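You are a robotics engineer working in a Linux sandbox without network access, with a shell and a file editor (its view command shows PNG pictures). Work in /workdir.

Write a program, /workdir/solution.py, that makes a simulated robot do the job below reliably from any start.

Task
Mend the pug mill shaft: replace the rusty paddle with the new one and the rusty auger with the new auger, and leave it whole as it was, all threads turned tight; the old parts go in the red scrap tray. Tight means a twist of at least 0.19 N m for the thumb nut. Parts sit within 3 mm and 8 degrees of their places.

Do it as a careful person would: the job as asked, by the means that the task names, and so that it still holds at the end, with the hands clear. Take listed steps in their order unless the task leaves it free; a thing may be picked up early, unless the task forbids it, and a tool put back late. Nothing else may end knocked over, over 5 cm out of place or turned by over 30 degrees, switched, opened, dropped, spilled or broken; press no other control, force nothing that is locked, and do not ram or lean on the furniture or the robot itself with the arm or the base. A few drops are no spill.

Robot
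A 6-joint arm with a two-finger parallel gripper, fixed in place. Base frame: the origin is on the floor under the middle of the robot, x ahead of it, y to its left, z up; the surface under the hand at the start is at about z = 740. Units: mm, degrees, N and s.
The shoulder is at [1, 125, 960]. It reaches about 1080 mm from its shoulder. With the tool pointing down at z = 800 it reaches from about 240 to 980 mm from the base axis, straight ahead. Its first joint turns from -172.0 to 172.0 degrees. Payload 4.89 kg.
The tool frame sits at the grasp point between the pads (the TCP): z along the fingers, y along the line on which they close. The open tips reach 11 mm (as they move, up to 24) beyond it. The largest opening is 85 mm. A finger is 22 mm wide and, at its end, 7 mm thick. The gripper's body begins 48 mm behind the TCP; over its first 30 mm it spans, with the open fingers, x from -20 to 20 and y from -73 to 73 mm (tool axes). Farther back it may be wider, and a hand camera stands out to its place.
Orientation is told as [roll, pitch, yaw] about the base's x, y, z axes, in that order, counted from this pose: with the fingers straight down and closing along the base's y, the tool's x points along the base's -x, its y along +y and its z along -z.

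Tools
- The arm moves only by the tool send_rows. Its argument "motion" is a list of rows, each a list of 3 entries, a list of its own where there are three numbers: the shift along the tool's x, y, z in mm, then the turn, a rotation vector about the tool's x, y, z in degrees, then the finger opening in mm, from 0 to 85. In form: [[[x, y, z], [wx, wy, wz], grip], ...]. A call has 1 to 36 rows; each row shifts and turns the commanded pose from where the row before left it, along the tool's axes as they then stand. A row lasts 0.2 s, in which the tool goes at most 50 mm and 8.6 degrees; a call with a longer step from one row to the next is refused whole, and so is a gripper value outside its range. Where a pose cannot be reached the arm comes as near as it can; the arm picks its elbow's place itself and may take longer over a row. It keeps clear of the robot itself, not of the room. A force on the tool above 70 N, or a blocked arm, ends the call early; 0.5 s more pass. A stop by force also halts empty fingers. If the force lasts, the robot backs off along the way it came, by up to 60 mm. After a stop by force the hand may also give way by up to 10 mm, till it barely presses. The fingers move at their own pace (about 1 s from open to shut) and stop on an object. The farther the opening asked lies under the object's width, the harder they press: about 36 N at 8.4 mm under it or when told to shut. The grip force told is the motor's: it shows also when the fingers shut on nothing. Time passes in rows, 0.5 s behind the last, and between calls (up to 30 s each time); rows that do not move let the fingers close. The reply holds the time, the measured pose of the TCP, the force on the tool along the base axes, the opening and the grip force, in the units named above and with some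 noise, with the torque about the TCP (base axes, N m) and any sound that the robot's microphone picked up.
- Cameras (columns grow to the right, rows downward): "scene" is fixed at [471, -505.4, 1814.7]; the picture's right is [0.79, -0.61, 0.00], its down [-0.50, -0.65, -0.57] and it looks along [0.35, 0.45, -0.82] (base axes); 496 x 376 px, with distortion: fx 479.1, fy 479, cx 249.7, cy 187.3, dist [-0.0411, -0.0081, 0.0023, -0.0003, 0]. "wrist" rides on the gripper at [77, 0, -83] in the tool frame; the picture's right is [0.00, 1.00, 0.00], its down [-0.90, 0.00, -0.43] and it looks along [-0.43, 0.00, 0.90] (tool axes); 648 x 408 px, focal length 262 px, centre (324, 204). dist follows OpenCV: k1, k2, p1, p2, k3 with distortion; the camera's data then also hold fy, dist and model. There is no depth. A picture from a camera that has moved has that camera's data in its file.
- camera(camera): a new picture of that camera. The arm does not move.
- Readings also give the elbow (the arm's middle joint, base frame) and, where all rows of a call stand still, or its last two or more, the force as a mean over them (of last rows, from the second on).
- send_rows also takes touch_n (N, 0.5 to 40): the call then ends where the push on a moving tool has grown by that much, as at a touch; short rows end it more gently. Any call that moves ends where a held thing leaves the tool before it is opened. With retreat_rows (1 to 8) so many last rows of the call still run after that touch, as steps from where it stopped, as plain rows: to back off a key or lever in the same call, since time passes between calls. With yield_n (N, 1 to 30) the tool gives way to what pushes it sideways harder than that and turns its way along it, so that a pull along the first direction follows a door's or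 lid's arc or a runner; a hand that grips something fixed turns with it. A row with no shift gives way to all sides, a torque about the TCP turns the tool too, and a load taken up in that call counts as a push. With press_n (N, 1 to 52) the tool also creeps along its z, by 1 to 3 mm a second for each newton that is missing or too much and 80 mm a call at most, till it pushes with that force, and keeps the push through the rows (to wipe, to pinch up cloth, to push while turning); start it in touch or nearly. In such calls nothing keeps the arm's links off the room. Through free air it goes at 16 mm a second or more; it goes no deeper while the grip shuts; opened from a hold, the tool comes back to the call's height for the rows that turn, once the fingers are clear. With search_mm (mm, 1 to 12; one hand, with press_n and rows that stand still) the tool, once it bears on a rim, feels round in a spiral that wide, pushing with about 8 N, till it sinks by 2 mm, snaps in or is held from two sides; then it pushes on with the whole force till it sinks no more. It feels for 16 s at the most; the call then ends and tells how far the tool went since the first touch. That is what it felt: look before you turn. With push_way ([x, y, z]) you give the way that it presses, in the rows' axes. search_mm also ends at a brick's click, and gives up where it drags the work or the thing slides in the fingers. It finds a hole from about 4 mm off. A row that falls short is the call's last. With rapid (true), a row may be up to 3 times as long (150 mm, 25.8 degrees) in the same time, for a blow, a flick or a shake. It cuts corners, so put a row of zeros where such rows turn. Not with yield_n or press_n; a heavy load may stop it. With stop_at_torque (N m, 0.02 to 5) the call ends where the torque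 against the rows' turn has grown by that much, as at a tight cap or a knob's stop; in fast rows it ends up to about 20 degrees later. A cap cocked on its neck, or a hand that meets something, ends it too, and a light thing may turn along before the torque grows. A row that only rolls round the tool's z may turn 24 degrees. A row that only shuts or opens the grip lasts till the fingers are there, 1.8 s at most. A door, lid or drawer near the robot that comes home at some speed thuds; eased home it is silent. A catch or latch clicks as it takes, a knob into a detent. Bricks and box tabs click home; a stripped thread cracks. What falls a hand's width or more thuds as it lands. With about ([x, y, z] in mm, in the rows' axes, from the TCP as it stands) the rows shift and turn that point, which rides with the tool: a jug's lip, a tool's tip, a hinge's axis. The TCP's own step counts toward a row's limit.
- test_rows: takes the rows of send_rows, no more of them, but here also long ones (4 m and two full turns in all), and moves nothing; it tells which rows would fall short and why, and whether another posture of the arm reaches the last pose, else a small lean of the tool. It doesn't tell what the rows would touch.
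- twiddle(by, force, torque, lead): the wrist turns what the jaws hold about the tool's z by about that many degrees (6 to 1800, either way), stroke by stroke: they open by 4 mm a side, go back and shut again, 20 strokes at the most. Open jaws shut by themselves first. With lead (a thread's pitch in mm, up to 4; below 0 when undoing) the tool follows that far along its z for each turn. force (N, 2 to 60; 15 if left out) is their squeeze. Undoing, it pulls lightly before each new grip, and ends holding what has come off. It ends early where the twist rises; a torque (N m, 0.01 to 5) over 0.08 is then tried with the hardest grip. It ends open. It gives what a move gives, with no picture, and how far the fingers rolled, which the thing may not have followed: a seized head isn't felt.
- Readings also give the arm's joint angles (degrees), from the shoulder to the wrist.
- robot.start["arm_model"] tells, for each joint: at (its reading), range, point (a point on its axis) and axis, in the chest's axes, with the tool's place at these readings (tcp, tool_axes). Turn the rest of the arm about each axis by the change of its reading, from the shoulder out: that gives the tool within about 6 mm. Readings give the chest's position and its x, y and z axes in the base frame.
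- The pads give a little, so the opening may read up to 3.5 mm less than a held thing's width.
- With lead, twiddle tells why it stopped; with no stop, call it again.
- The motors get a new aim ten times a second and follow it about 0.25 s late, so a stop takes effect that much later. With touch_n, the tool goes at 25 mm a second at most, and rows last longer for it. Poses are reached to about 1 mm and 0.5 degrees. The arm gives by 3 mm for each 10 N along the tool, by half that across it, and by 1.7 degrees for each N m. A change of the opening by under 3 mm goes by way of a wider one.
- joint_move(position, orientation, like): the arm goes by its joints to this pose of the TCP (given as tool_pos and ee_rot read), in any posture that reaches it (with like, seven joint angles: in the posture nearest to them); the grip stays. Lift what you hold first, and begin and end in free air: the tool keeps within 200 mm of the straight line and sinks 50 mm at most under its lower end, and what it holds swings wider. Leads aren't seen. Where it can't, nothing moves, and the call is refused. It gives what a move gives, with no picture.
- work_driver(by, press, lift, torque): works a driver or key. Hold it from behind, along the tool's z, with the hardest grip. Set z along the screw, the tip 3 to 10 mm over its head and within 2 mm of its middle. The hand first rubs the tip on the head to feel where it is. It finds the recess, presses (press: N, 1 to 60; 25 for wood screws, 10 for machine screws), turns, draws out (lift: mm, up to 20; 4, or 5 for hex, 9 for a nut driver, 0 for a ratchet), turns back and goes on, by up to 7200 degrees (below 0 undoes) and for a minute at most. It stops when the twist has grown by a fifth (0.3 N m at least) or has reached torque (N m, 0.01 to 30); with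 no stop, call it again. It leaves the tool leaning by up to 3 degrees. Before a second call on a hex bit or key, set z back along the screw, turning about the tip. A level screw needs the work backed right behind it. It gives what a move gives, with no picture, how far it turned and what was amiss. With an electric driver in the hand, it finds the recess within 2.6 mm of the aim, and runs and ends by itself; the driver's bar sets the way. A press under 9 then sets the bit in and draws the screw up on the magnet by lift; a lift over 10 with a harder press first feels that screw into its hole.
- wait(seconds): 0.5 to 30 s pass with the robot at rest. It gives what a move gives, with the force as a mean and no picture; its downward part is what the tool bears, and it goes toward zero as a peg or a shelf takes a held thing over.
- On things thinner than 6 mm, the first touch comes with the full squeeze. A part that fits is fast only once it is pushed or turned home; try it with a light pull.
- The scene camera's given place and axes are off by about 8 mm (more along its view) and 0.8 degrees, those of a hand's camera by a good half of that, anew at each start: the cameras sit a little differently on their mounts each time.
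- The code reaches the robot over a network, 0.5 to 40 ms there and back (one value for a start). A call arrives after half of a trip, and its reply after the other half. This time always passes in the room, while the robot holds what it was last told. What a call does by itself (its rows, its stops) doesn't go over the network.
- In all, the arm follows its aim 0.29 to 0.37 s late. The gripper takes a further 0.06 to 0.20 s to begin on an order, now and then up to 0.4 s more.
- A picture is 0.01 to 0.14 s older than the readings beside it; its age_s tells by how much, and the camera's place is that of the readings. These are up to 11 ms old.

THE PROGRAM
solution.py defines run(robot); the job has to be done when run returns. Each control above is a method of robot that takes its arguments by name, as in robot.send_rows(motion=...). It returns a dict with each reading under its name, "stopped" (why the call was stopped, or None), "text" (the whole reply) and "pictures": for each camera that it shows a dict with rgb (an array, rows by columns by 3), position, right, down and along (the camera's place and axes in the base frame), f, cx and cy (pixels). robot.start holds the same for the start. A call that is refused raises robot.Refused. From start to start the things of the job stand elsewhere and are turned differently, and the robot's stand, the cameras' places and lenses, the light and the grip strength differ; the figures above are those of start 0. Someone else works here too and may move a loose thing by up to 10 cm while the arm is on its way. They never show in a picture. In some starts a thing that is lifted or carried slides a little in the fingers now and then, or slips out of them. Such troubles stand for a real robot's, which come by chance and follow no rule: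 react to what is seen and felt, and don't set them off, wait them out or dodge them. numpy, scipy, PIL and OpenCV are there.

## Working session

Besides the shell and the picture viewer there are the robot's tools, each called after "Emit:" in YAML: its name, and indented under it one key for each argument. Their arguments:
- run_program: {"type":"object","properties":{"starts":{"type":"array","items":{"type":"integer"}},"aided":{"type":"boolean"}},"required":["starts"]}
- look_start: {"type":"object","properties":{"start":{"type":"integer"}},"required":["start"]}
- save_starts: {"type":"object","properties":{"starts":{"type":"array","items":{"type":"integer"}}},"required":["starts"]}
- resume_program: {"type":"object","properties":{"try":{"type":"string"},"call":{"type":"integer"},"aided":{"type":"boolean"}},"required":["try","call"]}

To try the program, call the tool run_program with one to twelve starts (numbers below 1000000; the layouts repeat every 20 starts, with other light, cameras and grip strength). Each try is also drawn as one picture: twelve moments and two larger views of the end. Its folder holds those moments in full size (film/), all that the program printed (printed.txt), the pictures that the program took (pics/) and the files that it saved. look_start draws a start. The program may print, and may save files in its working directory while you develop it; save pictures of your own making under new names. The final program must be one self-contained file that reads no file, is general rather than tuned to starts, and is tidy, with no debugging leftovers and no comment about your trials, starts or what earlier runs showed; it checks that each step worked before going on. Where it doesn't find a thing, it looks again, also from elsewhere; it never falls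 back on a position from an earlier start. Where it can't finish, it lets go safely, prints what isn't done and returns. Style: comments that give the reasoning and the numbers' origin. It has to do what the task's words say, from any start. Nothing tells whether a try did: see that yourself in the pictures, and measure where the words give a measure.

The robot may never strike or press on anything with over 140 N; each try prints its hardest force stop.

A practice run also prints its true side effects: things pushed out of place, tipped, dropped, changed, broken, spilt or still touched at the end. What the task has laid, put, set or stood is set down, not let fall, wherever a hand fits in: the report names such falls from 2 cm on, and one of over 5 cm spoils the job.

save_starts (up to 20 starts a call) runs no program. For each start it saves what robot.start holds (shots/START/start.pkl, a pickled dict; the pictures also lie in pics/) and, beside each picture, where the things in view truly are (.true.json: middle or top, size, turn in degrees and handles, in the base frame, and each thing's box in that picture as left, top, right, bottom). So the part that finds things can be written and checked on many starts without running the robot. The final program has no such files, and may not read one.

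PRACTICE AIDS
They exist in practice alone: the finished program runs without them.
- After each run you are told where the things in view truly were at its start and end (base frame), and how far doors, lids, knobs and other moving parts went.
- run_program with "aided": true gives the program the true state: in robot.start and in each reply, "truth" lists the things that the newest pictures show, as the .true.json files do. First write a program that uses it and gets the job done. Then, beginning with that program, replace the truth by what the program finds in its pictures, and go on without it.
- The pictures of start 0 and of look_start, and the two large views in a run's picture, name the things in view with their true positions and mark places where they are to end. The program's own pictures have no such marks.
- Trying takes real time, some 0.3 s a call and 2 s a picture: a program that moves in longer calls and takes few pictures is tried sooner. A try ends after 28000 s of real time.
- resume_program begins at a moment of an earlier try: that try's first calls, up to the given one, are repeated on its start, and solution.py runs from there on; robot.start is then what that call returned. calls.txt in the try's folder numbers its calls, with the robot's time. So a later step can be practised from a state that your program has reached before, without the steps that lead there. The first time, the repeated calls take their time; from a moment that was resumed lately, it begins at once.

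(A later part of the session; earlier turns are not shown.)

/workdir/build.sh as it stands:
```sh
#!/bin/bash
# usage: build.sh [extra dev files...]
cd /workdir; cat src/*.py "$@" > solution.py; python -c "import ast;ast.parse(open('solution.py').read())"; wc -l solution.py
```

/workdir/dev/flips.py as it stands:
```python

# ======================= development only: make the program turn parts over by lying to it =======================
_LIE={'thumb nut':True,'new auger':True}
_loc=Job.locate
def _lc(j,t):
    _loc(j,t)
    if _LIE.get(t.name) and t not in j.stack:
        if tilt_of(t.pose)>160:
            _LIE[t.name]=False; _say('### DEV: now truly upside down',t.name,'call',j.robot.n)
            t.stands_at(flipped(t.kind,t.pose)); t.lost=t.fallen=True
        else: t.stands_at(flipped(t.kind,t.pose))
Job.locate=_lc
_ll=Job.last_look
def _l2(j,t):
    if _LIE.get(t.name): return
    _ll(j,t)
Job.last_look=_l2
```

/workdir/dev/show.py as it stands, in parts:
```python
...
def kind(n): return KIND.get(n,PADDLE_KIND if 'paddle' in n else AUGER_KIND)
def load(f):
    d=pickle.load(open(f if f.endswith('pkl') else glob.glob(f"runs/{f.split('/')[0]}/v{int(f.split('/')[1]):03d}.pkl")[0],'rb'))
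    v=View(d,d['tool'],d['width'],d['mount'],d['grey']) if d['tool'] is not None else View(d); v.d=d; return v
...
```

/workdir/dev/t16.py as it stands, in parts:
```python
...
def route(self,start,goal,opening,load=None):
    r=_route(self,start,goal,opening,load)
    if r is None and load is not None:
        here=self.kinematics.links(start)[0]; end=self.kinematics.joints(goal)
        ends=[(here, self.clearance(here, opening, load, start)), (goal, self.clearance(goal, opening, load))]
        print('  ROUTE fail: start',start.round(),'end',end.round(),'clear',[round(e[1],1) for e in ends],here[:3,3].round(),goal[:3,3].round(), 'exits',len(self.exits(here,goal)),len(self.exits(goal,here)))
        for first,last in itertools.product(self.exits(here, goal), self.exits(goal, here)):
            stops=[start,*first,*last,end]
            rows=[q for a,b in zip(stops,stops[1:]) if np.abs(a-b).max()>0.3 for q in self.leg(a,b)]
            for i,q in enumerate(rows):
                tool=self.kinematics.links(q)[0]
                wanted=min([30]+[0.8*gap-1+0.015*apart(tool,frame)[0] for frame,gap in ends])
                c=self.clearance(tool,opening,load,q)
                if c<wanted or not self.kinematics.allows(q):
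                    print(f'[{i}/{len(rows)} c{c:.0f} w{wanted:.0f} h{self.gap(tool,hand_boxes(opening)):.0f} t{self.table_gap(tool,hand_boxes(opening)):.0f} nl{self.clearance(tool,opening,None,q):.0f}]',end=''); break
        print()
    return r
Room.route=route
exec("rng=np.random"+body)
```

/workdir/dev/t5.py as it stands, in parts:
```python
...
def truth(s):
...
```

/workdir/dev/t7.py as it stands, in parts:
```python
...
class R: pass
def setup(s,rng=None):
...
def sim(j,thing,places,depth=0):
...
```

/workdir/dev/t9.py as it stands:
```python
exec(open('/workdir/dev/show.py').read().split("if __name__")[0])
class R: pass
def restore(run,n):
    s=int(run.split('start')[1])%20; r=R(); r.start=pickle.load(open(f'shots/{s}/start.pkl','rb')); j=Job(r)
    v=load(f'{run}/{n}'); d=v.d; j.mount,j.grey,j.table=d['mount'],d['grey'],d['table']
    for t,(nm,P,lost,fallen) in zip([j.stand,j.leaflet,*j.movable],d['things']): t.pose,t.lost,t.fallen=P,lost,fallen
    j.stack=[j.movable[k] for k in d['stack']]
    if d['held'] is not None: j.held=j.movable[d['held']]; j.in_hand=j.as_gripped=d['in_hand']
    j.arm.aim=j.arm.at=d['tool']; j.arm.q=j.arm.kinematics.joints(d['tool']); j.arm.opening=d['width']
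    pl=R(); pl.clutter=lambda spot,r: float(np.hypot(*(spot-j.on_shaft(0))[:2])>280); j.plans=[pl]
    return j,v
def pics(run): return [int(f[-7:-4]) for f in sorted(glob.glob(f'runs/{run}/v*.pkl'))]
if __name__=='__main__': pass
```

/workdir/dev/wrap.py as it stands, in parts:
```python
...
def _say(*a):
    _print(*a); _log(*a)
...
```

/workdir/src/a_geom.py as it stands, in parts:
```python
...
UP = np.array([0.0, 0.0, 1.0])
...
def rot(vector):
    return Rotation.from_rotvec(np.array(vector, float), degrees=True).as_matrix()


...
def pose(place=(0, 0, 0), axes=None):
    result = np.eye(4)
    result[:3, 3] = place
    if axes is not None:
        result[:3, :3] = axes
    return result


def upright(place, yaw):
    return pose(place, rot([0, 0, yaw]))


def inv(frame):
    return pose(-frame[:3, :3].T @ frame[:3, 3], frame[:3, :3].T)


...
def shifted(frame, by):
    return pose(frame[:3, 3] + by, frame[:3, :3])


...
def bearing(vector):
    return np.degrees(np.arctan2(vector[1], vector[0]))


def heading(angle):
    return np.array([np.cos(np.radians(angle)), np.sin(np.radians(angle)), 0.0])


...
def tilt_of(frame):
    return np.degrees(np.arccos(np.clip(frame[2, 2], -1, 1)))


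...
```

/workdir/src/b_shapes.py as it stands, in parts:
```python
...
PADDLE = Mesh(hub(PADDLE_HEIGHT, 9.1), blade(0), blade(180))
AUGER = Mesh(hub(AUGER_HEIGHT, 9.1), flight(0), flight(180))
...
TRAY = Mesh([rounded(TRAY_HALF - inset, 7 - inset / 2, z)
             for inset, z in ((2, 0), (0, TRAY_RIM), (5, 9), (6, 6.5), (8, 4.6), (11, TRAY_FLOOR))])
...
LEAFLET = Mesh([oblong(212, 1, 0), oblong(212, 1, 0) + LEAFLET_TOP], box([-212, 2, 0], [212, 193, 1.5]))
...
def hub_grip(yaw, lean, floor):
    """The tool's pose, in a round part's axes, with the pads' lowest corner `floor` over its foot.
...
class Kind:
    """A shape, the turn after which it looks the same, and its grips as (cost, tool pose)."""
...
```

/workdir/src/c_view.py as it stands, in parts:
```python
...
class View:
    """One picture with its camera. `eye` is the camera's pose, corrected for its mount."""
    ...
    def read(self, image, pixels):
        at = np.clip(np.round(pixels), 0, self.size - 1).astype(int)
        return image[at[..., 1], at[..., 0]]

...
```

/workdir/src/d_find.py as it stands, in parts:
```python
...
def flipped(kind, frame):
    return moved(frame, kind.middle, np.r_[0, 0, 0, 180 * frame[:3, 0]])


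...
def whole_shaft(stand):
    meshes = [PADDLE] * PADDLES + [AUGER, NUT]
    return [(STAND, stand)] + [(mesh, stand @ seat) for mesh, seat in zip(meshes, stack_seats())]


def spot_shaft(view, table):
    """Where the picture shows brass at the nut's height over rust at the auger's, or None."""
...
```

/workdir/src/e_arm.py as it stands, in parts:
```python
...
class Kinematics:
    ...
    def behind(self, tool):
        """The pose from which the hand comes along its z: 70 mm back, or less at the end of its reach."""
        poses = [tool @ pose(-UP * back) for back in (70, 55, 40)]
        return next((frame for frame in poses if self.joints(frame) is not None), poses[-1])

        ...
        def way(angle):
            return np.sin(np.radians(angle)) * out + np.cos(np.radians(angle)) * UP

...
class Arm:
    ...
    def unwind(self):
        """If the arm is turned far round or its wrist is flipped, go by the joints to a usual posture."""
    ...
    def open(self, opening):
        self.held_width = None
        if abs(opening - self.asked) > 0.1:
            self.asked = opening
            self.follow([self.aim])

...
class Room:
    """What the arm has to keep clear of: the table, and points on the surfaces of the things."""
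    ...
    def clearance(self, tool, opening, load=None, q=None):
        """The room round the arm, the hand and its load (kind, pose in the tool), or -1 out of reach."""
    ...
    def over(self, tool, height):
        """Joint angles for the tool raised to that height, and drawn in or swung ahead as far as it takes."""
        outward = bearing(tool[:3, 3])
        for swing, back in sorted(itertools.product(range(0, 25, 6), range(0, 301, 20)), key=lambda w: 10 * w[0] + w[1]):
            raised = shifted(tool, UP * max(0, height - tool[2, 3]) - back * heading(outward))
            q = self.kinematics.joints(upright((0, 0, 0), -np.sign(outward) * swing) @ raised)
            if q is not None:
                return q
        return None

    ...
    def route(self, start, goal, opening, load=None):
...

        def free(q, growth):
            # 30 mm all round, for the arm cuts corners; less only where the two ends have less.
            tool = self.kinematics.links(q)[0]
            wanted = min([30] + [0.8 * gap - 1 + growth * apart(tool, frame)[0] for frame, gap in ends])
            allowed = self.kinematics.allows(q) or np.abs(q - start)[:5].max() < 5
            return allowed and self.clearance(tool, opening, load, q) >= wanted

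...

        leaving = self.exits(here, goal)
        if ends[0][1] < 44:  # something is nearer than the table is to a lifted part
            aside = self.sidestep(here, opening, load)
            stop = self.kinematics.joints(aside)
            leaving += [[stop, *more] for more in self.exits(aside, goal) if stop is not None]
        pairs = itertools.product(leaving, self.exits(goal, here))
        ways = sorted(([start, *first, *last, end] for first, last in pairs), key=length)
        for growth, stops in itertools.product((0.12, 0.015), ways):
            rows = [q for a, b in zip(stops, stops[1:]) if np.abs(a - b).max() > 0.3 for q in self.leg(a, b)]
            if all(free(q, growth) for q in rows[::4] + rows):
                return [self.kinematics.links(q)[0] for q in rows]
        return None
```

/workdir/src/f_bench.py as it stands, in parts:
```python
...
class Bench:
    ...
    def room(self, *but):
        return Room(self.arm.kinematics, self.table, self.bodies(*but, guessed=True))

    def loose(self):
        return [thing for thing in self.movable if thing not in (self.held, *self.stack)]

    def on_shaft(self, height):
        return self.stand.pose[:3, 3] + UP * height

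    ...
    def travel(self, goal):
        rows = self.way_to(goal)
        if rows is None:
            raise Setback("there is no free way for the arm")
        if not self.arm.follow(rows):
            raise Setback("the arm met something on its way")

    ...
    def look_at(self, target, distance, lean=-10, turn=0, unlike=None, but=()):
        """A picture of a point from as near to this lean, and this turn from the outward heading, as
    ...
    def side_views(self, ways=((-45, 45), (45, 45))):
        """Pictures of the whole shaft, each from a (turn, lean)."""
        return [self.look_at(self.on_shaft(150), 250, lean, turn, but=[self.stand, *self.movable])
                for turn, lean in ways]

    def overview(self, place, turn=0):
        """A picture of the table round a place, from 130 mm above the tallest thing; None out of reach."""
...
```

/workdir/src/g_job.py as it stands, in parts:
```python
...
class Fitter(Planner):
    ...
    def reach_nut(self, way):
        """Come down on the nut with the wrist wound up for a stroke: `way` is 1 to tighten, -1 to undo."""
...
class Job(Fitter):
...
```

```bash
cd /workdir && cat > dev/t20.py <<'E'
# recombined layouts, planning only
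src=open('/workdir/dev/t7.py').read()
exec(src.split("\nif __name")[0])
_truth=truth; TT={s:_truth(s) for s in range(20)}
def synth(seed):
    rng=np.random.default_rng(seed)
    while True:
        A=TT[int(rng.integers(20))]; I=inv(A['stand'])
        yaw=-45*int(rng.integers(5)); base=np.array([50*rng.integers(-8,10),-50*rng.integers(12,17),0])
        S=upright(-rot([0,0,yaw])@base+740*UP,yaw)
        T={k:S@I@v for k,v in A.items()}; T['tray']=S@pose([-310,0,0])
        for k in ('paddle','auger'): T[k]=shifted(T[k],rng.uniform(0,100)*heading(rng.uniform(0,360)))@upright((0,0,0),rng.uniform(0,360))
        if any(np.hypot(*T[k][:2,3])>m or abs(bearing(T[k][:3,3]))>92 for k,m in (('stand',890),('tray',1040),('paddle',1020),('auger',1050))): continue
        B={'stand':whole_shaft(S),'tray':[(TRAY,T['tray'])],'leaflet':[(LEAFLET,T['leaflet']@pose([15,35,0]))],'paddle':[(PADDLE,T['paddle'])],'auger':[(AUGER,T['auger'])]}
        P={k:Room(None,None,b,10).points[:,:2] for k,b in B.items()}
        if all(cdist(P[a],P[b]).min()>15 for a in ('paddle','auger') for b in P if a!=b): return T
for seed in range(int(sys.argv[1]),int(sys.argv[2])):
    T=synth(seed); truth=lambda s:T; j=setup(0); o=[]
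    try:
        j.overview(j.on_shaft(0))
        for turn, lean in ((-120, 15), (-45, 45), (45, 45), (120, 15)): j.look_at(j.on_shaft(150), 250, lean, turn, but=[j.stand, *j.stack])
        top=j.stack[3]
        ra=j.reach; j.reach=lambda t,g: j.travel(j.arm.kinematics.behind(t.pose@g)); j.reach_nut(-1); j.reach=ra
        sweep=min(j.room(j.nut,j.old_auger,j.stand).clearance(j.nut.pose@upright((0,0,0),a)@hub_grip(0,0,5),46) for a in range(0,328,10)); o.append(f'sweep {sweep:.0f}')
        for th,pl in ((j.nut,j.table_places),(j.old_auger,j.tray_places),(top,j.table_places),(j.old_paddle,j.tray_places),(j.new_paddle,j.shaft_places),(top,j.shaft_places),(j.new_auger,j.shaft_places),(j.nut,j.shaft_places)):
            if th not in j.stack: j.look_at(th.middle,190+th.kind.radius,but=j.loose())
            o.append(sim(j,th,pl))
            if "NO" in o[-1]: break
        j.side_views()
        for th in (j.tray,j.old_auger,j.old_paddle): j.look_at(th.middle,190+th.kind.radius,but=j.loose())
    except (Setback,GiveUp) as e: o.append('NO '+str(e))
    print(seed,{k:(int(np.hypot(*v[:2,3])),int(bearing(v[:3,3]))) for k,v in T.items() if k!='leaflet'},' | '.join(x for x in o if 'NO' in x or '!!' in x or 'sweep' in x),flush=True)
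E
export OMP_NUM_THREADS=1 OPENBLAS_NUM_THREADS=1
timeout 1500 python dev/t20.py 0 40 > /tmp/a.txt 2>&1 & timeout 1500 python dev/t20.py 40 80 > /tmp/b.txt 2>&1; wait; cat /tmp/a.txt /tmp/b.txt | wc -l; cat /tmp/a.txt /tmp/b.txt | grep -E 'NO|!!|Error|sweep (-|[0-9]\b|1[0-9]\b)' | cut -c1-330
```

```text
Still running in the background as job /tmp/bash_jobs.1000/1861c9e7bef4 (pid 6994).
```

```bash
cat /tmp/bash_jobs.1000/1861c9e7bef4/stdout
```

```text
80
22 {'paddle': (896, 12), 'auger': (724, -10), 'stand': (618, 14), 'tray': (756, 37)} sweep 60 | new paddl>tab l20 c2.1/0.0 !! new paddl>sha l42 c0.0/2.5
30 {'paddle': (494, 50), 'auger': (785, 52), 'stand': (743, 64), 'tray': (896, 83)} sweep 60 | new paddl>tab l20 c0.0/0.0 !! new paddl>sha l42 c0.0/2.5
51 {'paddle': (986, -61), 'auger': (775, -81), 'stand': (763, -58), 'tray': (962, -42)} sweep 60 | new paddl>rig l10 c0.0/0.0 !! new paddl>sha l42 c0.0/2.5
52 {'paddle': (965, -54), 'auger': (740, -79), 'stand': (728, -60), 'tray': (708, -36)} sweep 60 | rusty pad>tra l42 c1.1/3.8 NOWAY 4s
55 {'paddle': (859, -8), 'auger': (847, -27), 'stand': (728, -15), 'tray': (708, 8)} sweep 60 | new paddl>tab l20 c0.0/0.4 !! new paddl>sha l42 c0.0/2.5
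56 {'paddle': (902, 16), 'auger': (657, 3), 'stand': (696, 21), 'tray': (857, 40)} sweep 60 | new paddl>tab l0 c0.0/0.0 !! new paddl>sha l42 c0.0/2.5
66 {'paddle': (514, -2), 'auger': (666, -16), 'stand': (800, 0), 'tray': (857, 21)} sweep 60 | new paddl>tab l20 c0.0/0.0 !! new paddl>sha l42 c0.0/2.5
```

```bash
cd /workdir && cat > /tmp/x.py <<'E'
import sys
src=open('/workdir/dev/t20.py').read()
head,body=src.split("for seed in range",1)
exec(head)
t=open('/workdir/dev/t16.py').read(); exec(t[t.index('_route='):t.index('exec("rng')].replace(' and load is not None',''))
exec("for seed in range"+body)
E
python /tmp/x.py 52 53 | cut -c1-1800
```

```text
  ROUTE fail: start [-104.   20.  155.  181.   48.  -82.] end [ -90.   50.   53.   70.   62. -143.] clear [np.float64(38.3), np.float64(48.4)] [ 274. -358.  797.] [ 315. -675.  916.] exits 3 8
[1/16 c22 w30 h22 t100 nl22][1/19 c25 w30 h25 t102 nl25][1/19 c22 w30 h22 t102 nl22][1/20 c24 w30 h24 t101 nl24][1/16 c22 w30 h22 t100 nl22][1/20 c23 w30 h23 t102 nl23][1/24 c25 w30 h25 t104 nl25][1/30 c27 w30 h27 t105 nl27][1/19 c17 w30 h17 t116 nl17][1/25 c17 w30 h17 t116 nl17][1/25 c17 w30 h17 t116 nl17][1/26 c17 w30 h17 t116 nl17][1/19 c17 w30 h17 t116 nl17][1/22 c17 w30 h17 t116 nl17][1/25 c17 w30 h17 t116 nl17][1/30 c17 w30 h17 t116 nl17][1/20 c19 w30 h19 t116 nl19][1/27 c19 w30 h19 t116 nl19][1/26 c19 w30 h19 t116 nl19][1/27 c19 w30 h19 t116 nl19][1/20 c19 w30 h19 t116 nl19][1/24 c19 w30 h19 t116 nl19][1/28 c19 w30 h19 t116 nl19][1/33 c19 w30 h19 t116 nl19]
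52 {'paddle': (965, -54), 'auger': (740, -79), 'stand': (728, -60), 'tray': (708, -36)} sweep 60 | rusty pad>tra l42 c1.1/3.8 NOWAY 4s
```

```bash
cd /workdir && python - <<'E'
def sub(p,a,b):
    s=open(p).read(); assert s.count(a)==1,(p,a,s.count(a)); open(p,'w').write(s.replace(a,b))
p='src/e_arm.py'
sub(p,'''        """Joint angles for the tool raised to that height, and drawn in or swung ahead as far as it takes."""
        outward = bearing(tool[:3, 3])
        for swing, back in sorted(itertools.product(range(0, 25, 6), range(0, 301, 20)), key=lambda w: 10 * w[0] + w[1]):
''','''        """Joint angles for the tool raised to that height, and moved in, out or ahead as far as it takes."""
        outward = bearing(tool[:3, 3])
        for swing, back in sorted(itertools.product(range(0, 25, 6), range(-60, 301, 20)),
                                  key=lambda way: 10 * way[0] + abs(way[1])):
''')
sub(p,'''        def free(q, growth):
            # 30 mm all round, for the arm cuts corners; less only where the two ends have less.
''','''        def free(q, growth, share):
            # 30 mm all round, for the arm cuts corners; less only near an end that has less.
''')
sub(p,'self.clearance(tool, opening, load, q) >= wanted','self.clearance(tool, opening, load, q) >= share * wanted')
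sub(p,'''        for growth, stops in itertools.product((0.12, 0.015), ways):
''','''        # Where no way keeps that margin, a narrower one has to do.
        for margin, stops in itertools.product(((0.12, 1.0), (0.03, 0.8), (0.015, 0.4)), ways):
''')
sub(p,'free(q, growth) for q','free(q, *margin) for q')
E
export OMP_NUM_THREADS=1 OPENBLAS_NUM_THREADS=1
python dev/t20.py 52 53 | cut -c1-300
cat > dev/t21.py <<'E'
# every saved start: hint for the shaft, and a way to the first overview
exec(open('/workdir/dev/t7.py').read().split("\nif __name")[0])
import os
for s in sorted(int(x) for x in os.listdir('shots')):
    d=pickle.load(open(f'shots/{s}/start.pkl','rb')); r=R(); r.start=d; r.Refused=KeyError; moved_=[]
    def jm(position,orientation,like):
        moved_.append(1); return dict(d,**{'tool_pos':position,'ee_rot':orientation,'joint angles':like})
    r.joint_move=jm
    j=Job(r); j.arm.unwind(); T=truth(s%20)['stand'][:3,3]
    h=[spot_shaft(View(d['pictures'][c]),740) for c in ('scene','wrist')]
    e=[None if x is None else int(np.hypot(*(x-T)[:2])) for x in h]
    zs=[]; j.arm.follow=lambda P,**k: zs.extend(p[2,3] for p in P) or True; j.picture=lambda:1
    try: ok=j.overview(next((x for x in h if x is not None),750*heading(0)))
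    except Setback as x: ok=x
    if moved_ or ok!=1 or e[0] is None or e[0]>60 or min(zs,default=1200)<1100: print(s,e,'unwound' if moved_ else '',ok,round(min(zs,default=0)))
print('done')
E
timeout 500 python dev/t21.py
```

```text
52 {'paddle': (965, -54), 'auger': (740, -79), 'stand': (728, -60), 'tray': (708, -36)} sweep 60
8 [5, 7] unwound 1 1130
49 [22, None] unwound 1 1130
1045 [14, 20] unwound 1 1130
1048 [11, 3] unwound 1 1130
1051 [17, None] unwound 1 1130
1068 [3, 9] unwound 1 1130
1088 [7, 11] unwound 1 1130
1089 [44, None] unwound 1 1130
1108 [15, None] unwound 1 1130
1128 [27, 9] unwound 1 1130
done
```

```bash
cd /workdir && ./build.sh dev/wrap.py dev/flips.py
```

```text
2109 solution.py
```

Emit:
run_program:
  starts: [1108,49,57,58,62]
  aided: true

```text
start 1108: the program ran to its end; ended at 629 s after 303 calls; force stops 0; side effects: none; picture: runs/024_start1108/film.png
truly, at the start (base frame, mm): paddle middle [247.0, -813.0, 794.0], turned -135.0 degrees; paddle middle [247.0, -813.0, 822.0], turned -45.0 degrees; paddle middle [66.0, -860.0, 754.0], turned -106.0 degrees; paddle middle [247.0, -813.0, 878.0], turned -45.0 degrees; auger middle [404.0, -893.0, 767.0], turned -127.0 degrees; thumb nut middle [247.0, -813.0, 955.0], turned -135.0 degrees; rusty paddle middle [247.0, -813.0, 850.0], turned -135.0 degrees; rusty auger middle [247.0, -813.0, 919.0], turned -135.0 degrees; red scrap tray top [467.0, -594.0, 744.0], turned -135.0 degrees
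truly, at the end (base frame, mm): paddle middle [247.0, -813.0, 794.0], turned -135.0 degrees; paddle middle [247.0, -813.0, 822.0], turned -45.0 degrees; paddle middle [248.0, -814.0, 850.0], turned -135.0 degrees; paddle middle [247.0, -813.0, 878.0], turned -45.0 degrees; auger middle [35.0, -607.0, 770.0], turned 49.0 degrees; thumb nut middle [218.0, -647.0, 748.0], turned -89.0 degrees; rusty paddle middle [485.0, -557.0, 758.0], turned -15.0 degrees; rusty auger middle [465.0, -641.0, 771.0], turned -44.0 degrees; red scrap tray top [467.0, -594.0, 744.0], turned -135.0 degrees
Setback: the thumb nut slipped out of the fingers.
Setback: the fingers touched something on the way to the new auger.
Setback: the fingers touched something on the way to the new auger.
Setback: the fingers touched something on the way to the new auger.
Setback: the fingers touched something on the way to the new auger.
Setback: the fingers touched something on the way to the new auger.
Giving up: the fingers touched something on the way to the new auger.
Not done: the new auger isn't at its place on the shaft; the thumb nut isn't at its place on the shaft; the thumb nut hasn't been tightened; the last check isn't passed.
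end t 628.7 calls 302 pics 47 cpu 117

start 49: the program ran to its end; ended at 677 s after 306 calls; force stops 0; side effects: none; picture: runs/024_start49/film.png
truly, at the start (base frame, mm): paddle middle [601.0, -530.0, 794.0], turned -135.0 degrees; paddle middle [601.0, -530.0, 822.0], turned -45.0 degrees; paddle middle [276.0, -679.0, 754.0], turned -76.0 degrees; paddle middle [601.0, -530.0, 878.0], turned -45.0 degrees; auger middle [472.0, -770.0, 767.0], turned -89.0 degrees; thumb nut middle [601.0, -530.0, 955.0], turned -135.0 degrees; rusty paddle middle [601.0, -530.0, 850.0], turned -135.0 degrees; rusty auger middle [601.0, -530.0, 919.0], turned -135.0 degrees; red scrap tray top [820.0, -311.0, 744.0], turned -135.0 degrees
truly, at the end (base frame, mm): paddle middle [601.0, -530.0, 794.0], turned -135.0 degrees; paddle middle [601.0, -530.0, 822.0], turned -45.0 degrees; paddle middle [602.0, -530.0, 850.0], turned 45.0 degrees; paddle middle [602.0, -530.0, 878.0], turned -45.0 degrees; auger middle [282.0, -561.0, 772.0], turned 132.0 degrees; thumb nut middle [477.0, -385.0, 748.0], turned -155.0 degrees; rusty paddle middle [785.0, -341.0, 758.0], turned -60.0 degrees; rusty auger middle [866.0, -314.0, 771.0], turned 164.0 degrees; red scrap tray top [820.0, -311.0, 744.0], turned -135.0 degrees
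Setback: the new paddle has moved.
Setback: the fingers touched something on the way to the new auger.
Setback: the fingers touched something on the way to the new auger.
Setback: the fingers touched something on the way to the new auger.
Setback: the fingers touched something on the way to the new auger.
Setback: the fingers touched something on the way to the new auger.
Giving up: the fingers touched something on the way to the new auger.
Not done: the new auger isn't at its place on the shaft; the thumb nut isn't at its place on the shaft; the thumb nut hasn't been tightened; the last check isn't passed.
end t 676.7 calls 305 pics 47 cpu 112

start 57: the program ran to its end; ended at 654 s after 341 calls; force stops 0; side effects: none; picture: runs/024_start57/film.png
truly, at the start (base frame, mm): paddle middle [460.0, 672.0, 794.0], turned -45.0 degrees; paddle middle [460.0, 672.0, 822.0], turned 45.0 degrees; paddle middle [439.0, 455.0, 754.0], turned 168.0 degrees; paddle middle [460.0, 672.0, 878.0], turned 45.0 degrees; auger middle [654.0, 574.0, 767.0], turned -17.0 degrees; thumb nut middle [460.0, 672.0, 955.0], turned -45.0 degrees; rusty paddle middle [460.0, 672.0, 850.0], turned -45.0 degrees; rusty auger middle [460.0, 672.0, 919.0], turned -45.0 degrees; red scrap tray top [240.0, 891.0, 744.0], turned -45.0 degrees
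truly, at the end (base frame, mm): paddle middle [460.0, 672.0, 794.0], turned -45.0 degrees; paddle middle [460.0, 672.0, 822.0], turned 45.0 degrees; paddle middle [460.0, 672.0, 850.0], turned -45.0 degrees; paddle middle [460.0, 672.0, 878.0], turned 45.0 degrees; auger middle [607.0, 495.0, 767.0], turned -90.0 degrees; thumb nut middle [259.0, 559.0, 748.0], turned -59.0 degrees; rusty paddle middle [207.0, 925.0, 758.0], turned -120.0 degrees; rusty auger middle [284.0, 891.0, 771.0], turned -105.0 degrees; red scrap tray top [240.0, 891.0, 744.0], turned -45.0 degrees
Setback: the new auger doesn't go down to its place.
Setback: the new auger doesn't go down to its place.
Setback: the new auger doesn't go down to its place.
Setback: the new auger doesn't go down to its place.
Setback: the new auger doesn't go down to its place.
Giving up: the new auger doesn't go down to its place.
Not done: the new auger isn't at its place on the shaft; the thumb nut isn't at its place on the shaft; the thumb nut hasn't been tightened; the last check isn't passed.
end t 654.3 calls 341 pics 47 cpu 61

start 58: the program ran to its end; ended at 712 s after 352 calls; force stops 0; side effects: none; picture: runs/024_start58/film.png
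truly, at the start (base frame, mm): paddle middle [650.0, 200.0, 794.0], turned -90.0 degrees; paddle middle [650.0, 200.0, 822.0], turned 0.0 degrees; paddle middle [740.0, -121.0, 754.0], turned -150.0 degrees; paddle middle [650.0, 200.0, 878.0], turned 0.0 degrees; auger middle [734.0, 21.0, 767.0], turned -62.0 degrees; thumb nut middle [650.0, 200.0, 955.0], turned -90.0 degrees; rusty paddle middle [650.0, 200.0, 850.0], turned -90.0 degrees; rusty auger middle [650.0, 200.0, 919.0], turned -90.0 degrees; red scrap tray top [650.0, 510.0, 744.0], turned -90.0 degrees
truly, at the end (base frame, mm): paddle middle [650.0, 200.0, 794.0], turned -90.0 degrees; paddle middle [650.0, 200.0, 822.0], turned 0.0 degrees; paddle middle [650.0, 200.0, 850.0], turned -90.0 degrees; paddle middle [650.0, 199.0, 878.0], turned -1.0 degrees; auger middle [435.0, 280.0, 767.0], turned 30.0 degrees; thumb nut middle [570.0, -15.0, 748.0], turned -126.0 degrees; rusty paddle middle [637.0, 459.0, 758.0], turned 165.0 degrees; rusty auger middle [682.0, 538.0, 771.0], turned -151.0 degrees; red scrap tray top [650.0, 510.0, 744.0], turned -90.0 degrees
Setback: the new paddle slipped out of the fingers.
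Setback: the new auger doesn't go down to its place.
Setback: the new auger doesn't go down to its place.
Setback: the new auger doesn't go down to its place.
Setback: the new auger doesn't go down to its place.
Setback: the new auger doesn't go down to its place.
Giving up: the new auger doesn't go down to its place.
Not done: the new auger isn't at its place on the shaft; the thumb nut isn't at its place on the shaft; the thumb nut hasn't been tightened; the last check isn't passed.
end t 712.2 calls 352 pics 52 cpu 82

start 62: the program ran to its end; ended at 637 s after 306 calls; force stops 0; side effects: none; picture: runs/024_start62/film.png
truly, at the start (base frame, mm): paddle middle [400.0, 650.0, 794.0], turned 0.0 degrees; paddle middle [400.0, 650.0, 822.0], turned 90.0 degrees; paddle middle [602.0, 451.0, 754.0], turned -12.0 degrees; paddle middle [400.0, 650.0, 878.0], turned 90.0 degrees; auger middle [628.0, 702.0, 767.0], turned 140.0 degrees; thumb nut middle [400.0, 650.0, 955.0], turned 0.0 degrees; rusty paddle middle [400.0, 650.0, 850.0], turned 0.0 degrees; rusty auger middle [400.0, 650.0, 919.0], turned 0.0 degrees; red scrap tray top [90.0, 650.0, 744.0], turned 0.0 degrees
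truly, at the end (base frame, mm): paddle middle [400.0, 650.0, 794.0], turned 0.0 degrees; paddle middle [400.0, 650.0, 822.0], turned 90.0 degrees; paddle middle [400.0, 650.0, 850.0], turned 0.0 degrees; paddle middle [400.0, 650.0, 878.0], turned 90.0 degrees; auger middle [436.0, 315.0, 771.0], turned 166.0 degrees; thumb nut middle [401.0, 459.0, 748.0], turned -37.0 degrees; rusty paddle middle [138.0, 636.0, 758.0], turned 73.0 degrees; rusty auger middle [56.0, 680.0, 771.0], turned 90.0 degrees; red scrap tray top [90.0, 650.0, 744.0], turned 0.0 degrees
Setback: the fingers touched something on the way to the new auger.
Setback: the fingers touched something on the way to the new auger.
Setback: the fingers touched something on the way to the new auger.
Setback: the fingers touched something on the way to the new auger.
Setback: the fingers touched something on the way to the new auger.
Giving up: the fingers touched something on the way to the new auger.
Not done: the new auger isn't at its place on the shaft; the thumb nut isn't at its place on the shaft; the thumb nut hasn't been tightened; the last check isn't passed.
end t 636.7 calls 306 pics 45 cpu 110
```

```bash
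cd /workdir && cat > dev/flips.py <<'E'

# ======================= development only: first turn parts upside down, then let the program cope =======================
_TODO={'thumb nut':4,'new auger':4}
_loc=Job.locate
def _lc(j,t):
    _loc(j,t)
    if _TODO.get(t.name) and t not in j.stack and len(j.stack)>=4 and j.new_paddle in j.stack:
        _TODO[t.name]-=1
        if tilt_of(t.pose)>160 or not _TODO[t.name]:
            _TODO[t.name]=0; j.lifts[t]=0; _say('### DEV: handed over',t.name,'tilt',round(tilt_of(t.pose)),'call',j.robot.n)
        else: t.fallen=True
Job.locate=_lc
_rp=Job.righting_places
def righting_places(j,t):
    f=_rp(j,t)
    if not _TODO.get(t.name): return f
    F=flipped(t.kind,np.eye(4)); K=Kind(t.kind.mesh,t.kind.period)
    def goals(grip):
        global resting
        old=resting
        resting=lambda kind,axes,spot,table: old(kind,axes@F[:3,:3],spot,table)@inv(F)
        try: return [(c,fr@F) for c,fr in f(F@grip)]
        finally: resting=old
    return goals
Job.righting_places=righting_places
E
./build.sh dev/wrap.py dev/flips.py
```

```text
2117 solution.py
```

Emit:
run_program:
  starts: [49,57,58,62]
  aided: true

```text
start 49: the program ran to its end; ended at 1496 s after 791 calls; force stops 0; side effects: none; picture: runs/025_start49/film.png
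truly, at the start (base frame, mm): paddle middle [601.0, -530.0, 794.0], turned -135.0 degrees; paddle middle [601.0, -530.0, 822.0], turned -45.0 degrees; paddle middle [276.0, -679.0, 754.0], turned -76.0 degrees; paddle middle [601.0, -530.0, 878.0], turned -45.0 degrees; auger middle [472.0, -770.0, 767.0], turned -89.0 degrees; thumb nut middle [601.0, -530.0, 955.0], turned -135.0 degrees; rusty paddle middle [601.0, -530.0, 850.0], turned -135.0 degrees; rusty auger middle [601.0, -530.0, 919.0], turned -135.0 degrees; red scrap tray top [820.0, -311.0, 744.0], turned -135.0 degrees
truly, at the end (base frame, mm): paddle middle [601.0, -530.0, 794.0], turned -135.0 degrees; paddle middle [601.0, -530.0, 822.0], turned -45.0 degrees; paddle middle [602.0, -530.0, 850.0], turned 45.0 degrees; paddle middle [601.0, -531.0, 878.0], turned -45.0 degrees; auger middle [601.0, -531.0, 919.0], turned 44.0 degrees; thumb nut middle [601.0, -531.0, 954.0], turned 79.0 degrees; rusty paddle middle [781.0, -341.0, 758.0], turned -60.0 degrees; rusty auger middle [864.0, -314.0, 771.0], turned 165.0 degrees; red scrap tray top [820.0, -311.0, 744.0], turned -135.0 degrees
### DEV: handed over new auger tilt 180 call 238
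### DEV: handed over thumb nut tilt 90 call 403
Giving up: the thumb nut can't be got to its place.
Not done: the thumb nut isn't at its place on the shaft; the thumb nut hasn't been tightened; the last check isn't passed.
end t 1496.2 calls 790 pics 131 cpu 141

start 57: the program ran to its end; ended at 885 s after 446 calls; force stops 0; side effects: none; picture: runs/025_start57/film.png
truly, at the start (base frame, mm): paddle middle [460.0, 672.0, 794.0], turned -45.0 degrees; paddle middle [460.0, 672.0, 822.0], turned 45.0 degrees; paddle middle [439.0, 455.0, 754.0], turned 168.0 degrees; paddle middle [460.0, 672.0, 878.0], turned 45.0 degrees; auger middle [654.0, 574.0, 767.0], turned -17.0 degrees; thumb nut middle [460.0, 672.0, 955.0], turned -45.0 degrees; rusty paddle middle [460.0, 672.0, 850.0], turned -45.0 degrees; rusty auger middle [460.0, 672.0, 919.0], turned -45.0 degrees; red scrap tray top [240.0, 891.0, 744.0], turned -45.0 degrees
truly, at the end (base frame, mm): paddle middle [460.0, 672.0, 794.0], turned -45.0 degrees; paddle middle [460.0, 672.0, 822.0], turned 45.0 degrees; paddle middle [460.0, 672.0, 850.0], turned -45.0 degrees; paddle middle [460.0, 672.0, 878.0], turned 45.0 degrees; auger middle [460.0, 671.0, 919.0], turned 135.0 degrees; thumb nut middle [460.0, 672.0, 955.0], turned 8.0 degrees; rusty paddle middle [276.0, 857.0, 758.0], turned -150.0 degrees; rusty auger middle [242.0, 936.0, 771.0], turned -105.0 degrees; red scrap tray top [240.0, 891.0, 744.0], turned -45.0 degrees
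### DEV: handed over new auger tilt 180 call 235
### DEV: handed over thumb nut tilt 180 call 320
The shaft is mended, and the old parts are in the scrap tray.
end t 885.3 calls 446 pics 60 cpu 77

start 58: the program ran to its end; ended at 1012 s after 535 calls; force stops 0; side effects: none; picture: runs/025_start58/film.png
truly, at the start (base frame, mm): paddle middle [650.0, 200.0, 794.0], turned -90.0 degrees; paddle middle [650.0, 200.0, 822.0], turned 0.0 degrees; paddle middle [740.0, -121.0, 754.0], turned -150.0 degrees; paddle middle [650.0, 200.0, 878.0], turned 0.0 degrees; auger middle [734.0, 21.0, 767.0], turned -62.0 degrees; thumb nut middle [650.0, 200.0, 955.0], turned -90.0 degrees; rusty paddle middle [650.0, 200.0, 850.0], turned -90.0 degrees; rusty auger middle [650.0, 200.0, 919.0], turned -90.0 degrees; red scrap tray top [650.0, 510.0, 744.0], turned -90.0 degrees
truly, at the end (base frame, mm): paddle middle [650.0, 200.0, 794.0], turned -90.0 degrees; paddle middle [650.0, 200.0, 822.0], turned 0.0 degrees; paddle middle [651.0, 199.0, 850.0], turned -90.0 degrees; paddle middle [651.0, 199.0, 878.0], turned 0.0 degrees; auger middle [650.0, 200.0, 919.0], turned -90.0 degrees; thumb nut middle [650.0, 200.0, 955.0], turned 142.0 degrees; rusty paddle middle [638.0, 461.0, 758.0], turned 163.0 degrees; rusty auger middle [683.0, 538.0, 771.0], turned -150.0 degrees; red scrap tray top [650.0, 510.0, 744.0], turned -90.0 degrees
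Setback: the rusty paddle slipped out of the fingers.
Setback: the new auger slipped out of the fingers.
### DEV: handed over new auger tilt 180 call 275
Setback: the new auger slipped out of the fingers.
### DEV: handed over thumb nut tilt 180 call 409
The shaft is mended, and the old parts are in the scrap tray.
end t 1012.1 calls 535 pics 75 cpu 113

start 62: the program ran to its end; ended at 1029 s after 547 calls; force stops 0; side effects: none; picture: runs/025_start62/film.png
truly, at the start (base frame, mm): paddle middle [400.0, 650.0, 794.0], turned 0.0 degrees; paddle middle [400.0, 650.0, 822.0], turned 90.0 degrees; paddle middle [602.0, 451.0, 754.0], turned -12.0 degrees; paddle middle [400.0, 650.0, 878.0], turned 90.0 degrees; auger middle [628.0, 702.0, 767.0], turned 140.0 degrees; thumb nut middle [400.0, 650.0, 955.0], turned 0.0 degrees; rusty paddle middle [400.0, 650.0, 850.0], turned 0.0 degrees; rusty auger middle [400.0, 650.0, 919.0], turned 0.0 degrees; red scrap tray top [90.0, 650.0, 744.0], turned 0.0 degrees
truly, at the end (base frame, mm): paddle middle [400.0, 650.0, 794.0], turned 0.0 degrees; paddle middle [400.0, 650.0, 822.0], turned 90.0 degrees; paddle middle [401.0, 650.0, 850.0], turned 0.0 degrees; paddle middle [400.0, 650.0, 878.0], turned 90.0 degrees; auger middle [400.0, 649.0, 919.0], turned -180.0 degrees; thumb nut middle [400.0, 650.0, 955.0], turned -73.0 degrees; rusty paddle middle [139.0, 649.0, 758.0], turned 75.0 degrees; rusty auger middle [58.0, 679.0, 771.0], turned 91.0 degrees; red scrap tray top [90.0, 650.0, 744.0], turned 0.0 degrees
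Setback: the fingers didn't get the new paddle.
### DEV: handed over new auger tilt 180 call 265
### DEV: handed over thumb nut tilt 180 call 419
The shaft is mended, and the old parts are in the scrap tray.
end t 1029.3 calls 547 pics 74 cpu 96
```

```bash
cd /workdir; grep -v '^    #' runs/025_start49/log.txt | sed -n '/DEV: handed over thumb/,$p' | grep -v -E 'choose thumb|let_go|\] (put|lift|reach|move|locate)' | cut -c1-190 | head -60
```

```text
### DEV: handed over thumb nut tilt 90 call 403
  -> choose cpu 0.1 grip lean 60 goal [ 374.6 -489.9  741. ] yaw 120 tilt 0
  -> reach cpu 0.1 thumb nut: [ 371.3 -489.5  759.4] yaw -152.6 tilt 89.7  ERR [ 1.3 -2.5  1.4] yaw 0.0 truetilt 90 lean 30
  -> choose cpu 0.0 grip lean 60 goal [ 374.6 -489.9  741. ] yaw 120 tilt 0
  -> in hand slid [ 0.4 -0.2  0.7] [-0.3 -0.2  0.2] thumb nut: [ 404.6 -541.1  830.1] yaw 119.8 tilt 0.2  ERR [ 0.6 -1.1 -2.9] yaw -0.0 truetilt 180
[860s #414] occupied  thumb nut 
  -> occupied cpu 0.0 False None
[860s #414] touch_down 
  -> touch_down cpu 0.0 True off [ 0.9 -0.3 -3.4]
  -> locate cpu 0.3 thumb nut: [ 374.7 -488.5  749.5] yaw 119.1 tilt 0.0  ERR [-0.3  0.5  1.5] yaw -0.0 truetilt 180
  -> choose cpu 1.4 grip lean 0 goal [ 601.1 -529.8  947.5] yaw 105 tilt 0
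  -> reach cpu 0.1 thumb nut: [ 374.4 -488.4  749. ] yaw 119.1 tilt 0.0  ERR [-0.6  0.6  1. ] yaw -0.0 truetilt 180 lean 0
  -> choose cpu 0.0 grip lean 0 goal [ 601.1 -529.8  947.5] yaw 105 tilt 0
  -> in hand slid [-1.3  0.1  3.2] [-0.1  0.2 -0.1] thumb nut: [ 601.3 -531.7  985.5] yaw 104.7 tilt 0.3  ERR [ 0.3 -0.7 -2.5] yaw 0.0 truetilt 180
[899s #436] slip_nut_on 
  -> slip_nut_on cpu 0.0 True off [ 0.3 -0.5  6.1]
[911s #446] sits_right  thumb nut
  -> sits_right cpu 0.0 False thumb nut score 0.74 off [  0.2   0.1 -10. ] [-0.1  0.1 -0.1]
[913s #447] seek_on_shaft thumb nut
  -> seek_on_shaft cpu 1.0 True
  -> locate cpu 1.0 thumb nut: [ 600.8 -529.3  952.2] yaw 44.8 tilt 2.0  ERR [-0.2  0.7 -1.8] yaw -0.0 truetilt 180
  -> choose cpu 1.5 grip lean 0 goal [ 601.1 -529.8  947.5] yaw 45 tilt 0
  -> reach cpu 0.1 thumb nut: [ 601.1 -529.5  952.2] yaw 44.8 tilt 2.0  ERR [ 0.1  0.5 -1.8] yaw -0.0 truetilt 180 lean 2
  -> in hand slid [-1.   0.6  0.8] [-0.4 -1.5 -0.5] thumb nut: [ 602.6 -530.8  988.5] yaw 45.3 tilt 0.5  ERR [ 0.6  0.2 -3.5] yaw 0.0 truetilt 180
  -> choose cpu 0.0 grip lean 2 goal [ 601.1 -529.8  947.5] yaw 45 tilt 0
  -> in hand slid [-0.2  0.   0.6] [-0.4 -2.5  0.1] thumb nut: [ 602.9 -531.1  988. ] yaw 45.2 tilt 2.3  ERR [ 0.9 -0.1 -4. ] yaw -0.0 truetilt 180
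[946s #468] slip_nut_on 
  -> slip_nut_on cpu 0.0 True off [ 0.7 -0.9 -5.1]
[962s #480] sits_right  thumb nut
  -> sits_right cpu 0.0 False thumb nut score 0.72 off [-0.   0.3 -9.9] [-0.2 -0.1 -0.1]
[964s #481] seek_on_shaft thumb nut
  -> seek_on_shaft cpu 1.1 True
  -> locate cpu 1.1 thumb nut: [ 600.7 -529.6  952.1] yaw 44.4 tilt 2.3  ERR [-0.3  0.4 -1.9] yaw 0.0 truetilt 180
  -> choose cpu 1.5 grip lean 0 goal [ 601.1 -529.8  947.5] yaw -15 tilt 0
  -> reach cpu 0.1 thumb nut: [ 601.4 -529.4  952. ] yaw 44.4 tilt 2.3  ERR [ 0.4  0.6 -2. ] yaw 0.0 truetilt 180 lean 2
  -> in hand slid [-0.3  0.2  0.5] [-0.1 -2.   0.1] thumb nut: [ 601.4 -530.   990.5] yaw 44.3 tilt 0.8  ERR [ 0.4  1.  -2.5] yaw 0.0 truetilt 180
  -> choose cpu 0.1 grip lean 2 goal [ 601.1 -529.8  947.5] yaw -15 tilt 0
  -> in hand slid [-0.1  0.   0.4] [-0.1 -0.2 -0.2] thumb nut: [ 600.4 -530.4  989.5] yaw -14.5 tilt 0.4  ERR [ 0.4 -0.4 -3.5] yaw 0.0 truetilt 179
[996s #500] slip_nut_on 
  -> slip_nut_on cpu 0.0 True off [ 0.2 -0.5  5.2]
[1008s #511] sits_right  thumb nut
  -> sits_right cpu 0.0 False thumb nut score 0.73 off [-0.3  0.  -9.6] [-0.1 -0.3 -0.2]
[1010s #512] seek_on_shaft thumb nut
  -> seek_on_shaft cpu 1.6 True
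  -> locate cpu 1.6 thumb nut: [ 600.9 -529.7  952. ] yaw 44.0 tilt 2.2  ERR [-0.1  0.3 -2. ] yaw 0.0 truetilt 180
  -> choose cpu 1.4 grip lean 0 goal [ 601.1 -529.8  947.5] yaw -15 tilt 0
  -> reach cpu 0.1 thumb nut: [ 601.1 -529.7  952.1] yaw 44.0 tilt 2.2  ERR [ 0.1  0.3 -1.9] yaw 0.0 truetilt 180 lean 2
  -> in hand slid [-0.7  0.3  1. ] [-0.2 -2.5 -0.3] thumb nut: [ 602.4 -530.1  988.9] yaw 44.3 tilt 2.1  ERR [ 1.4 -0.1 -3.1] yaw 0.0 truetilt 180
  -> choose cpu 0.0 grip lean 2 goal [ 601.1 -529.8  947.5] yaw -15 tilt 0
  -> in hand slid [ 0.4 -0.   0.4] [0.1 0.5 0.2] thumb nut: [ 601.3 -529.8  989.2] yaw -14.8 tilt 0.5  ERR [ 0.3 -0.8 -3.8] yaw 0.0 truetilt 178
[1044s #532] slip_nut_on 
  -> slip_nut_on cpu 0.0 True off [ 0.3 -0.5  5.7]
[1054s #539] sits_right  thumb nut
  -> sits_right cpu 0.0 False thumb nut score 0.72 off [-0.1  0.2 -8.7] [-0.1 -0.1  0.1]
[1055s #540] seek_on_shaft thumb nut
  -> seek_on_shaft cpu 1.0 True
  -> locate cpu 1.0 thumb nut: [ 601.3 -529.5  952.1] yaw 44.3 tilt 2.4  ERR [-0.7  0.5 -1.9] yaw 0.0 truetilt 180
  -> choose cpu 1.4 grip lean 0 goal [ 601.1 -529.8  947.5] yaw -75 tilt 0
  -> reach cpu 0.1 thumb nut: [ 601.2 -529.6  952.1] yaw 44.3 tilt 2.4  ERR [-0.8  0.4 -1.9] yaw 0.0 truetilt 180 lean 2
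  -> in hand slid [-0.6  0.6  0.9] [ 0.8 -1.7  0.3] thumb nut: [ 601.6 -528.2  989.2] yaw 43.9 tilt 3.0  ERR [ 0.6  1.8 -2.8] yaw -0.0 truetilt 180
```

```bash
cd /workdir && cat dev/crop.py; for s in 49 57 58 62; do echo == $s; grep -v '^    #' runs/025_start$s/log.txt | grep -A1 'inspect thumb' | grep -v '^--' | cut -c1-150 | paste - -; done
```

```text
exec(open('/workdir/dev/t9.py').read().split("\nif __name")[0])
name,mm=sys.argv[1],float(sys.argv[2]); ims=[]
for f in sys.argv[3:]:
    v=load(f); c=min((np.array(t['centre']) for t in v.d['truth'] if t['name']==name),key=lambda c:np.linalg.norm(v.project(c)-v.centre))
    u=v.project(c); r=mm*262/apply(inv(v.eye),c)[2]
    im=cv2.warpAffine(v.d['rgb'][...,::-1],np.array([[150/r,0,150-u[0]*150/r],[0,150/r,150-u[1]*150/r]]),(300,300),flags=cv2.INTER_CUBIC)
    cv2.putText(im,f,(3,12),0,0.4,(0,255,255),1); ims.append(im)
while len(ims)%5: ims.append(0*ims[0])
cv2.imwrite('/tmp/m.png',np.vstack([np.hstack(ims[k:k+5]) for k in range(0,len(ims),5)]))
== 49
[740s #352] inspect thumb nut	  -> locate cpu 2.3 thumb nut: [ 375.1 -484.9  758.7] yaw -69.3 tilt 90.8  ERR [ 2.1 -2.9  0.7] yaw -0.0 truetilt 90
[788s #376] inspect thumb nut	  -> locate cpu 2.5 thumb nut: [ 476.7 -383.5  749.6] yaw 3.6 tilt 0.0  ERR [0.7 0.5 1.6] yaw -0.0 truetilt 0
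[836s #400] inspect thumb nut	  -> locate cpu 2.3 thumb nut: [ 372.  -490.3  758.6] yaw -152.6 tilt 89.7  ERR [ 2.  -3.3  0.6] yaw 0.0 truetilt 90
== 57
[640s #317] inspect thumb nut	  -> locate cpu 2.8 thumb nut: [307.3 523.9 748.7] yaw -176.8 tilt 180.0  ERR [-0.7 -0.1  0.7] yaw -0.0 truetilt 180
[691s #343] inspect thumb nut	  -> locate cpu 2.6 thumb nut: [339.7 524.7 757.9] yaw 177.0 tilt 90.9  ERR [-0.3 -0.3  0.9] yaw -0.0 truetilt 90
== 58
[742s #379] inspect thumb nut	  -> locate cpu 2.4 thumb nut: [613.7   8.7 758.9] yaw 116.8 tilt 90.3  ERR [0.7 0.7 0.9] yaw 0.0 truetilt 90
[784s #406] inspect thumb nut	  -> locate cpu 2.4 thumb nut: [615.1  12.9 749.7] yaw 126.9 tilt 180.0  ERR [ 0.1 -0.1  1.7] yaw 0.0 truetilt 180
[826s #430] inspect thumb nut	  -> locate cpu 2.2 thumb nut: [614.1  21.4 759. ] yaw -102.0 tilt 90.2  ERR [0.1 0.4 1. ] yaw -0.0 truetilt 90
== 62
[703s #369] inspect thumb nut	  -> locate cpu 2.5 thumb nut: [395.7 462.4 758.9] yaw -111.6 tilt 89.5  ERR [3.7 2.4 1.9] yaw 0.0 truetilt 90
[747s #393] inspect thumb nut	  -> locate cpu 2.2 thumb nut: [398.2 458.7 749.8] yaw 154.0 tilt 0.0  ERR [0.2 0.7 1.8] yaw 0.0 truetilt 0
[794s #416] inspect thumb nut	  -> locate cpu 2.4 thumb nut: [413.8 474.9 749.8] yaw -128.7 tilt 180.0  ERR [0.8 0.9 1.8] yaw -0.0 truetilt 180
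[845s #445] inspect thumb nut	  -> locate cpu 2.3 thumb nut: [400.  459.9 758.8] yaw -75.3 tilt 89.5  ERR [1.  0.9 0.8] yaw -0.0 truetilt 90
```

```bash
cd /workdir && python dev/crop.py "thumb nut" 28 025_start49/352 025_start49/355 025_start49/400 025_start49/403 025_start62/369 025_start62/372 025_start57/343 025_start57/346 025_start58/379 025_start58/382
```

```text
(no output)
```

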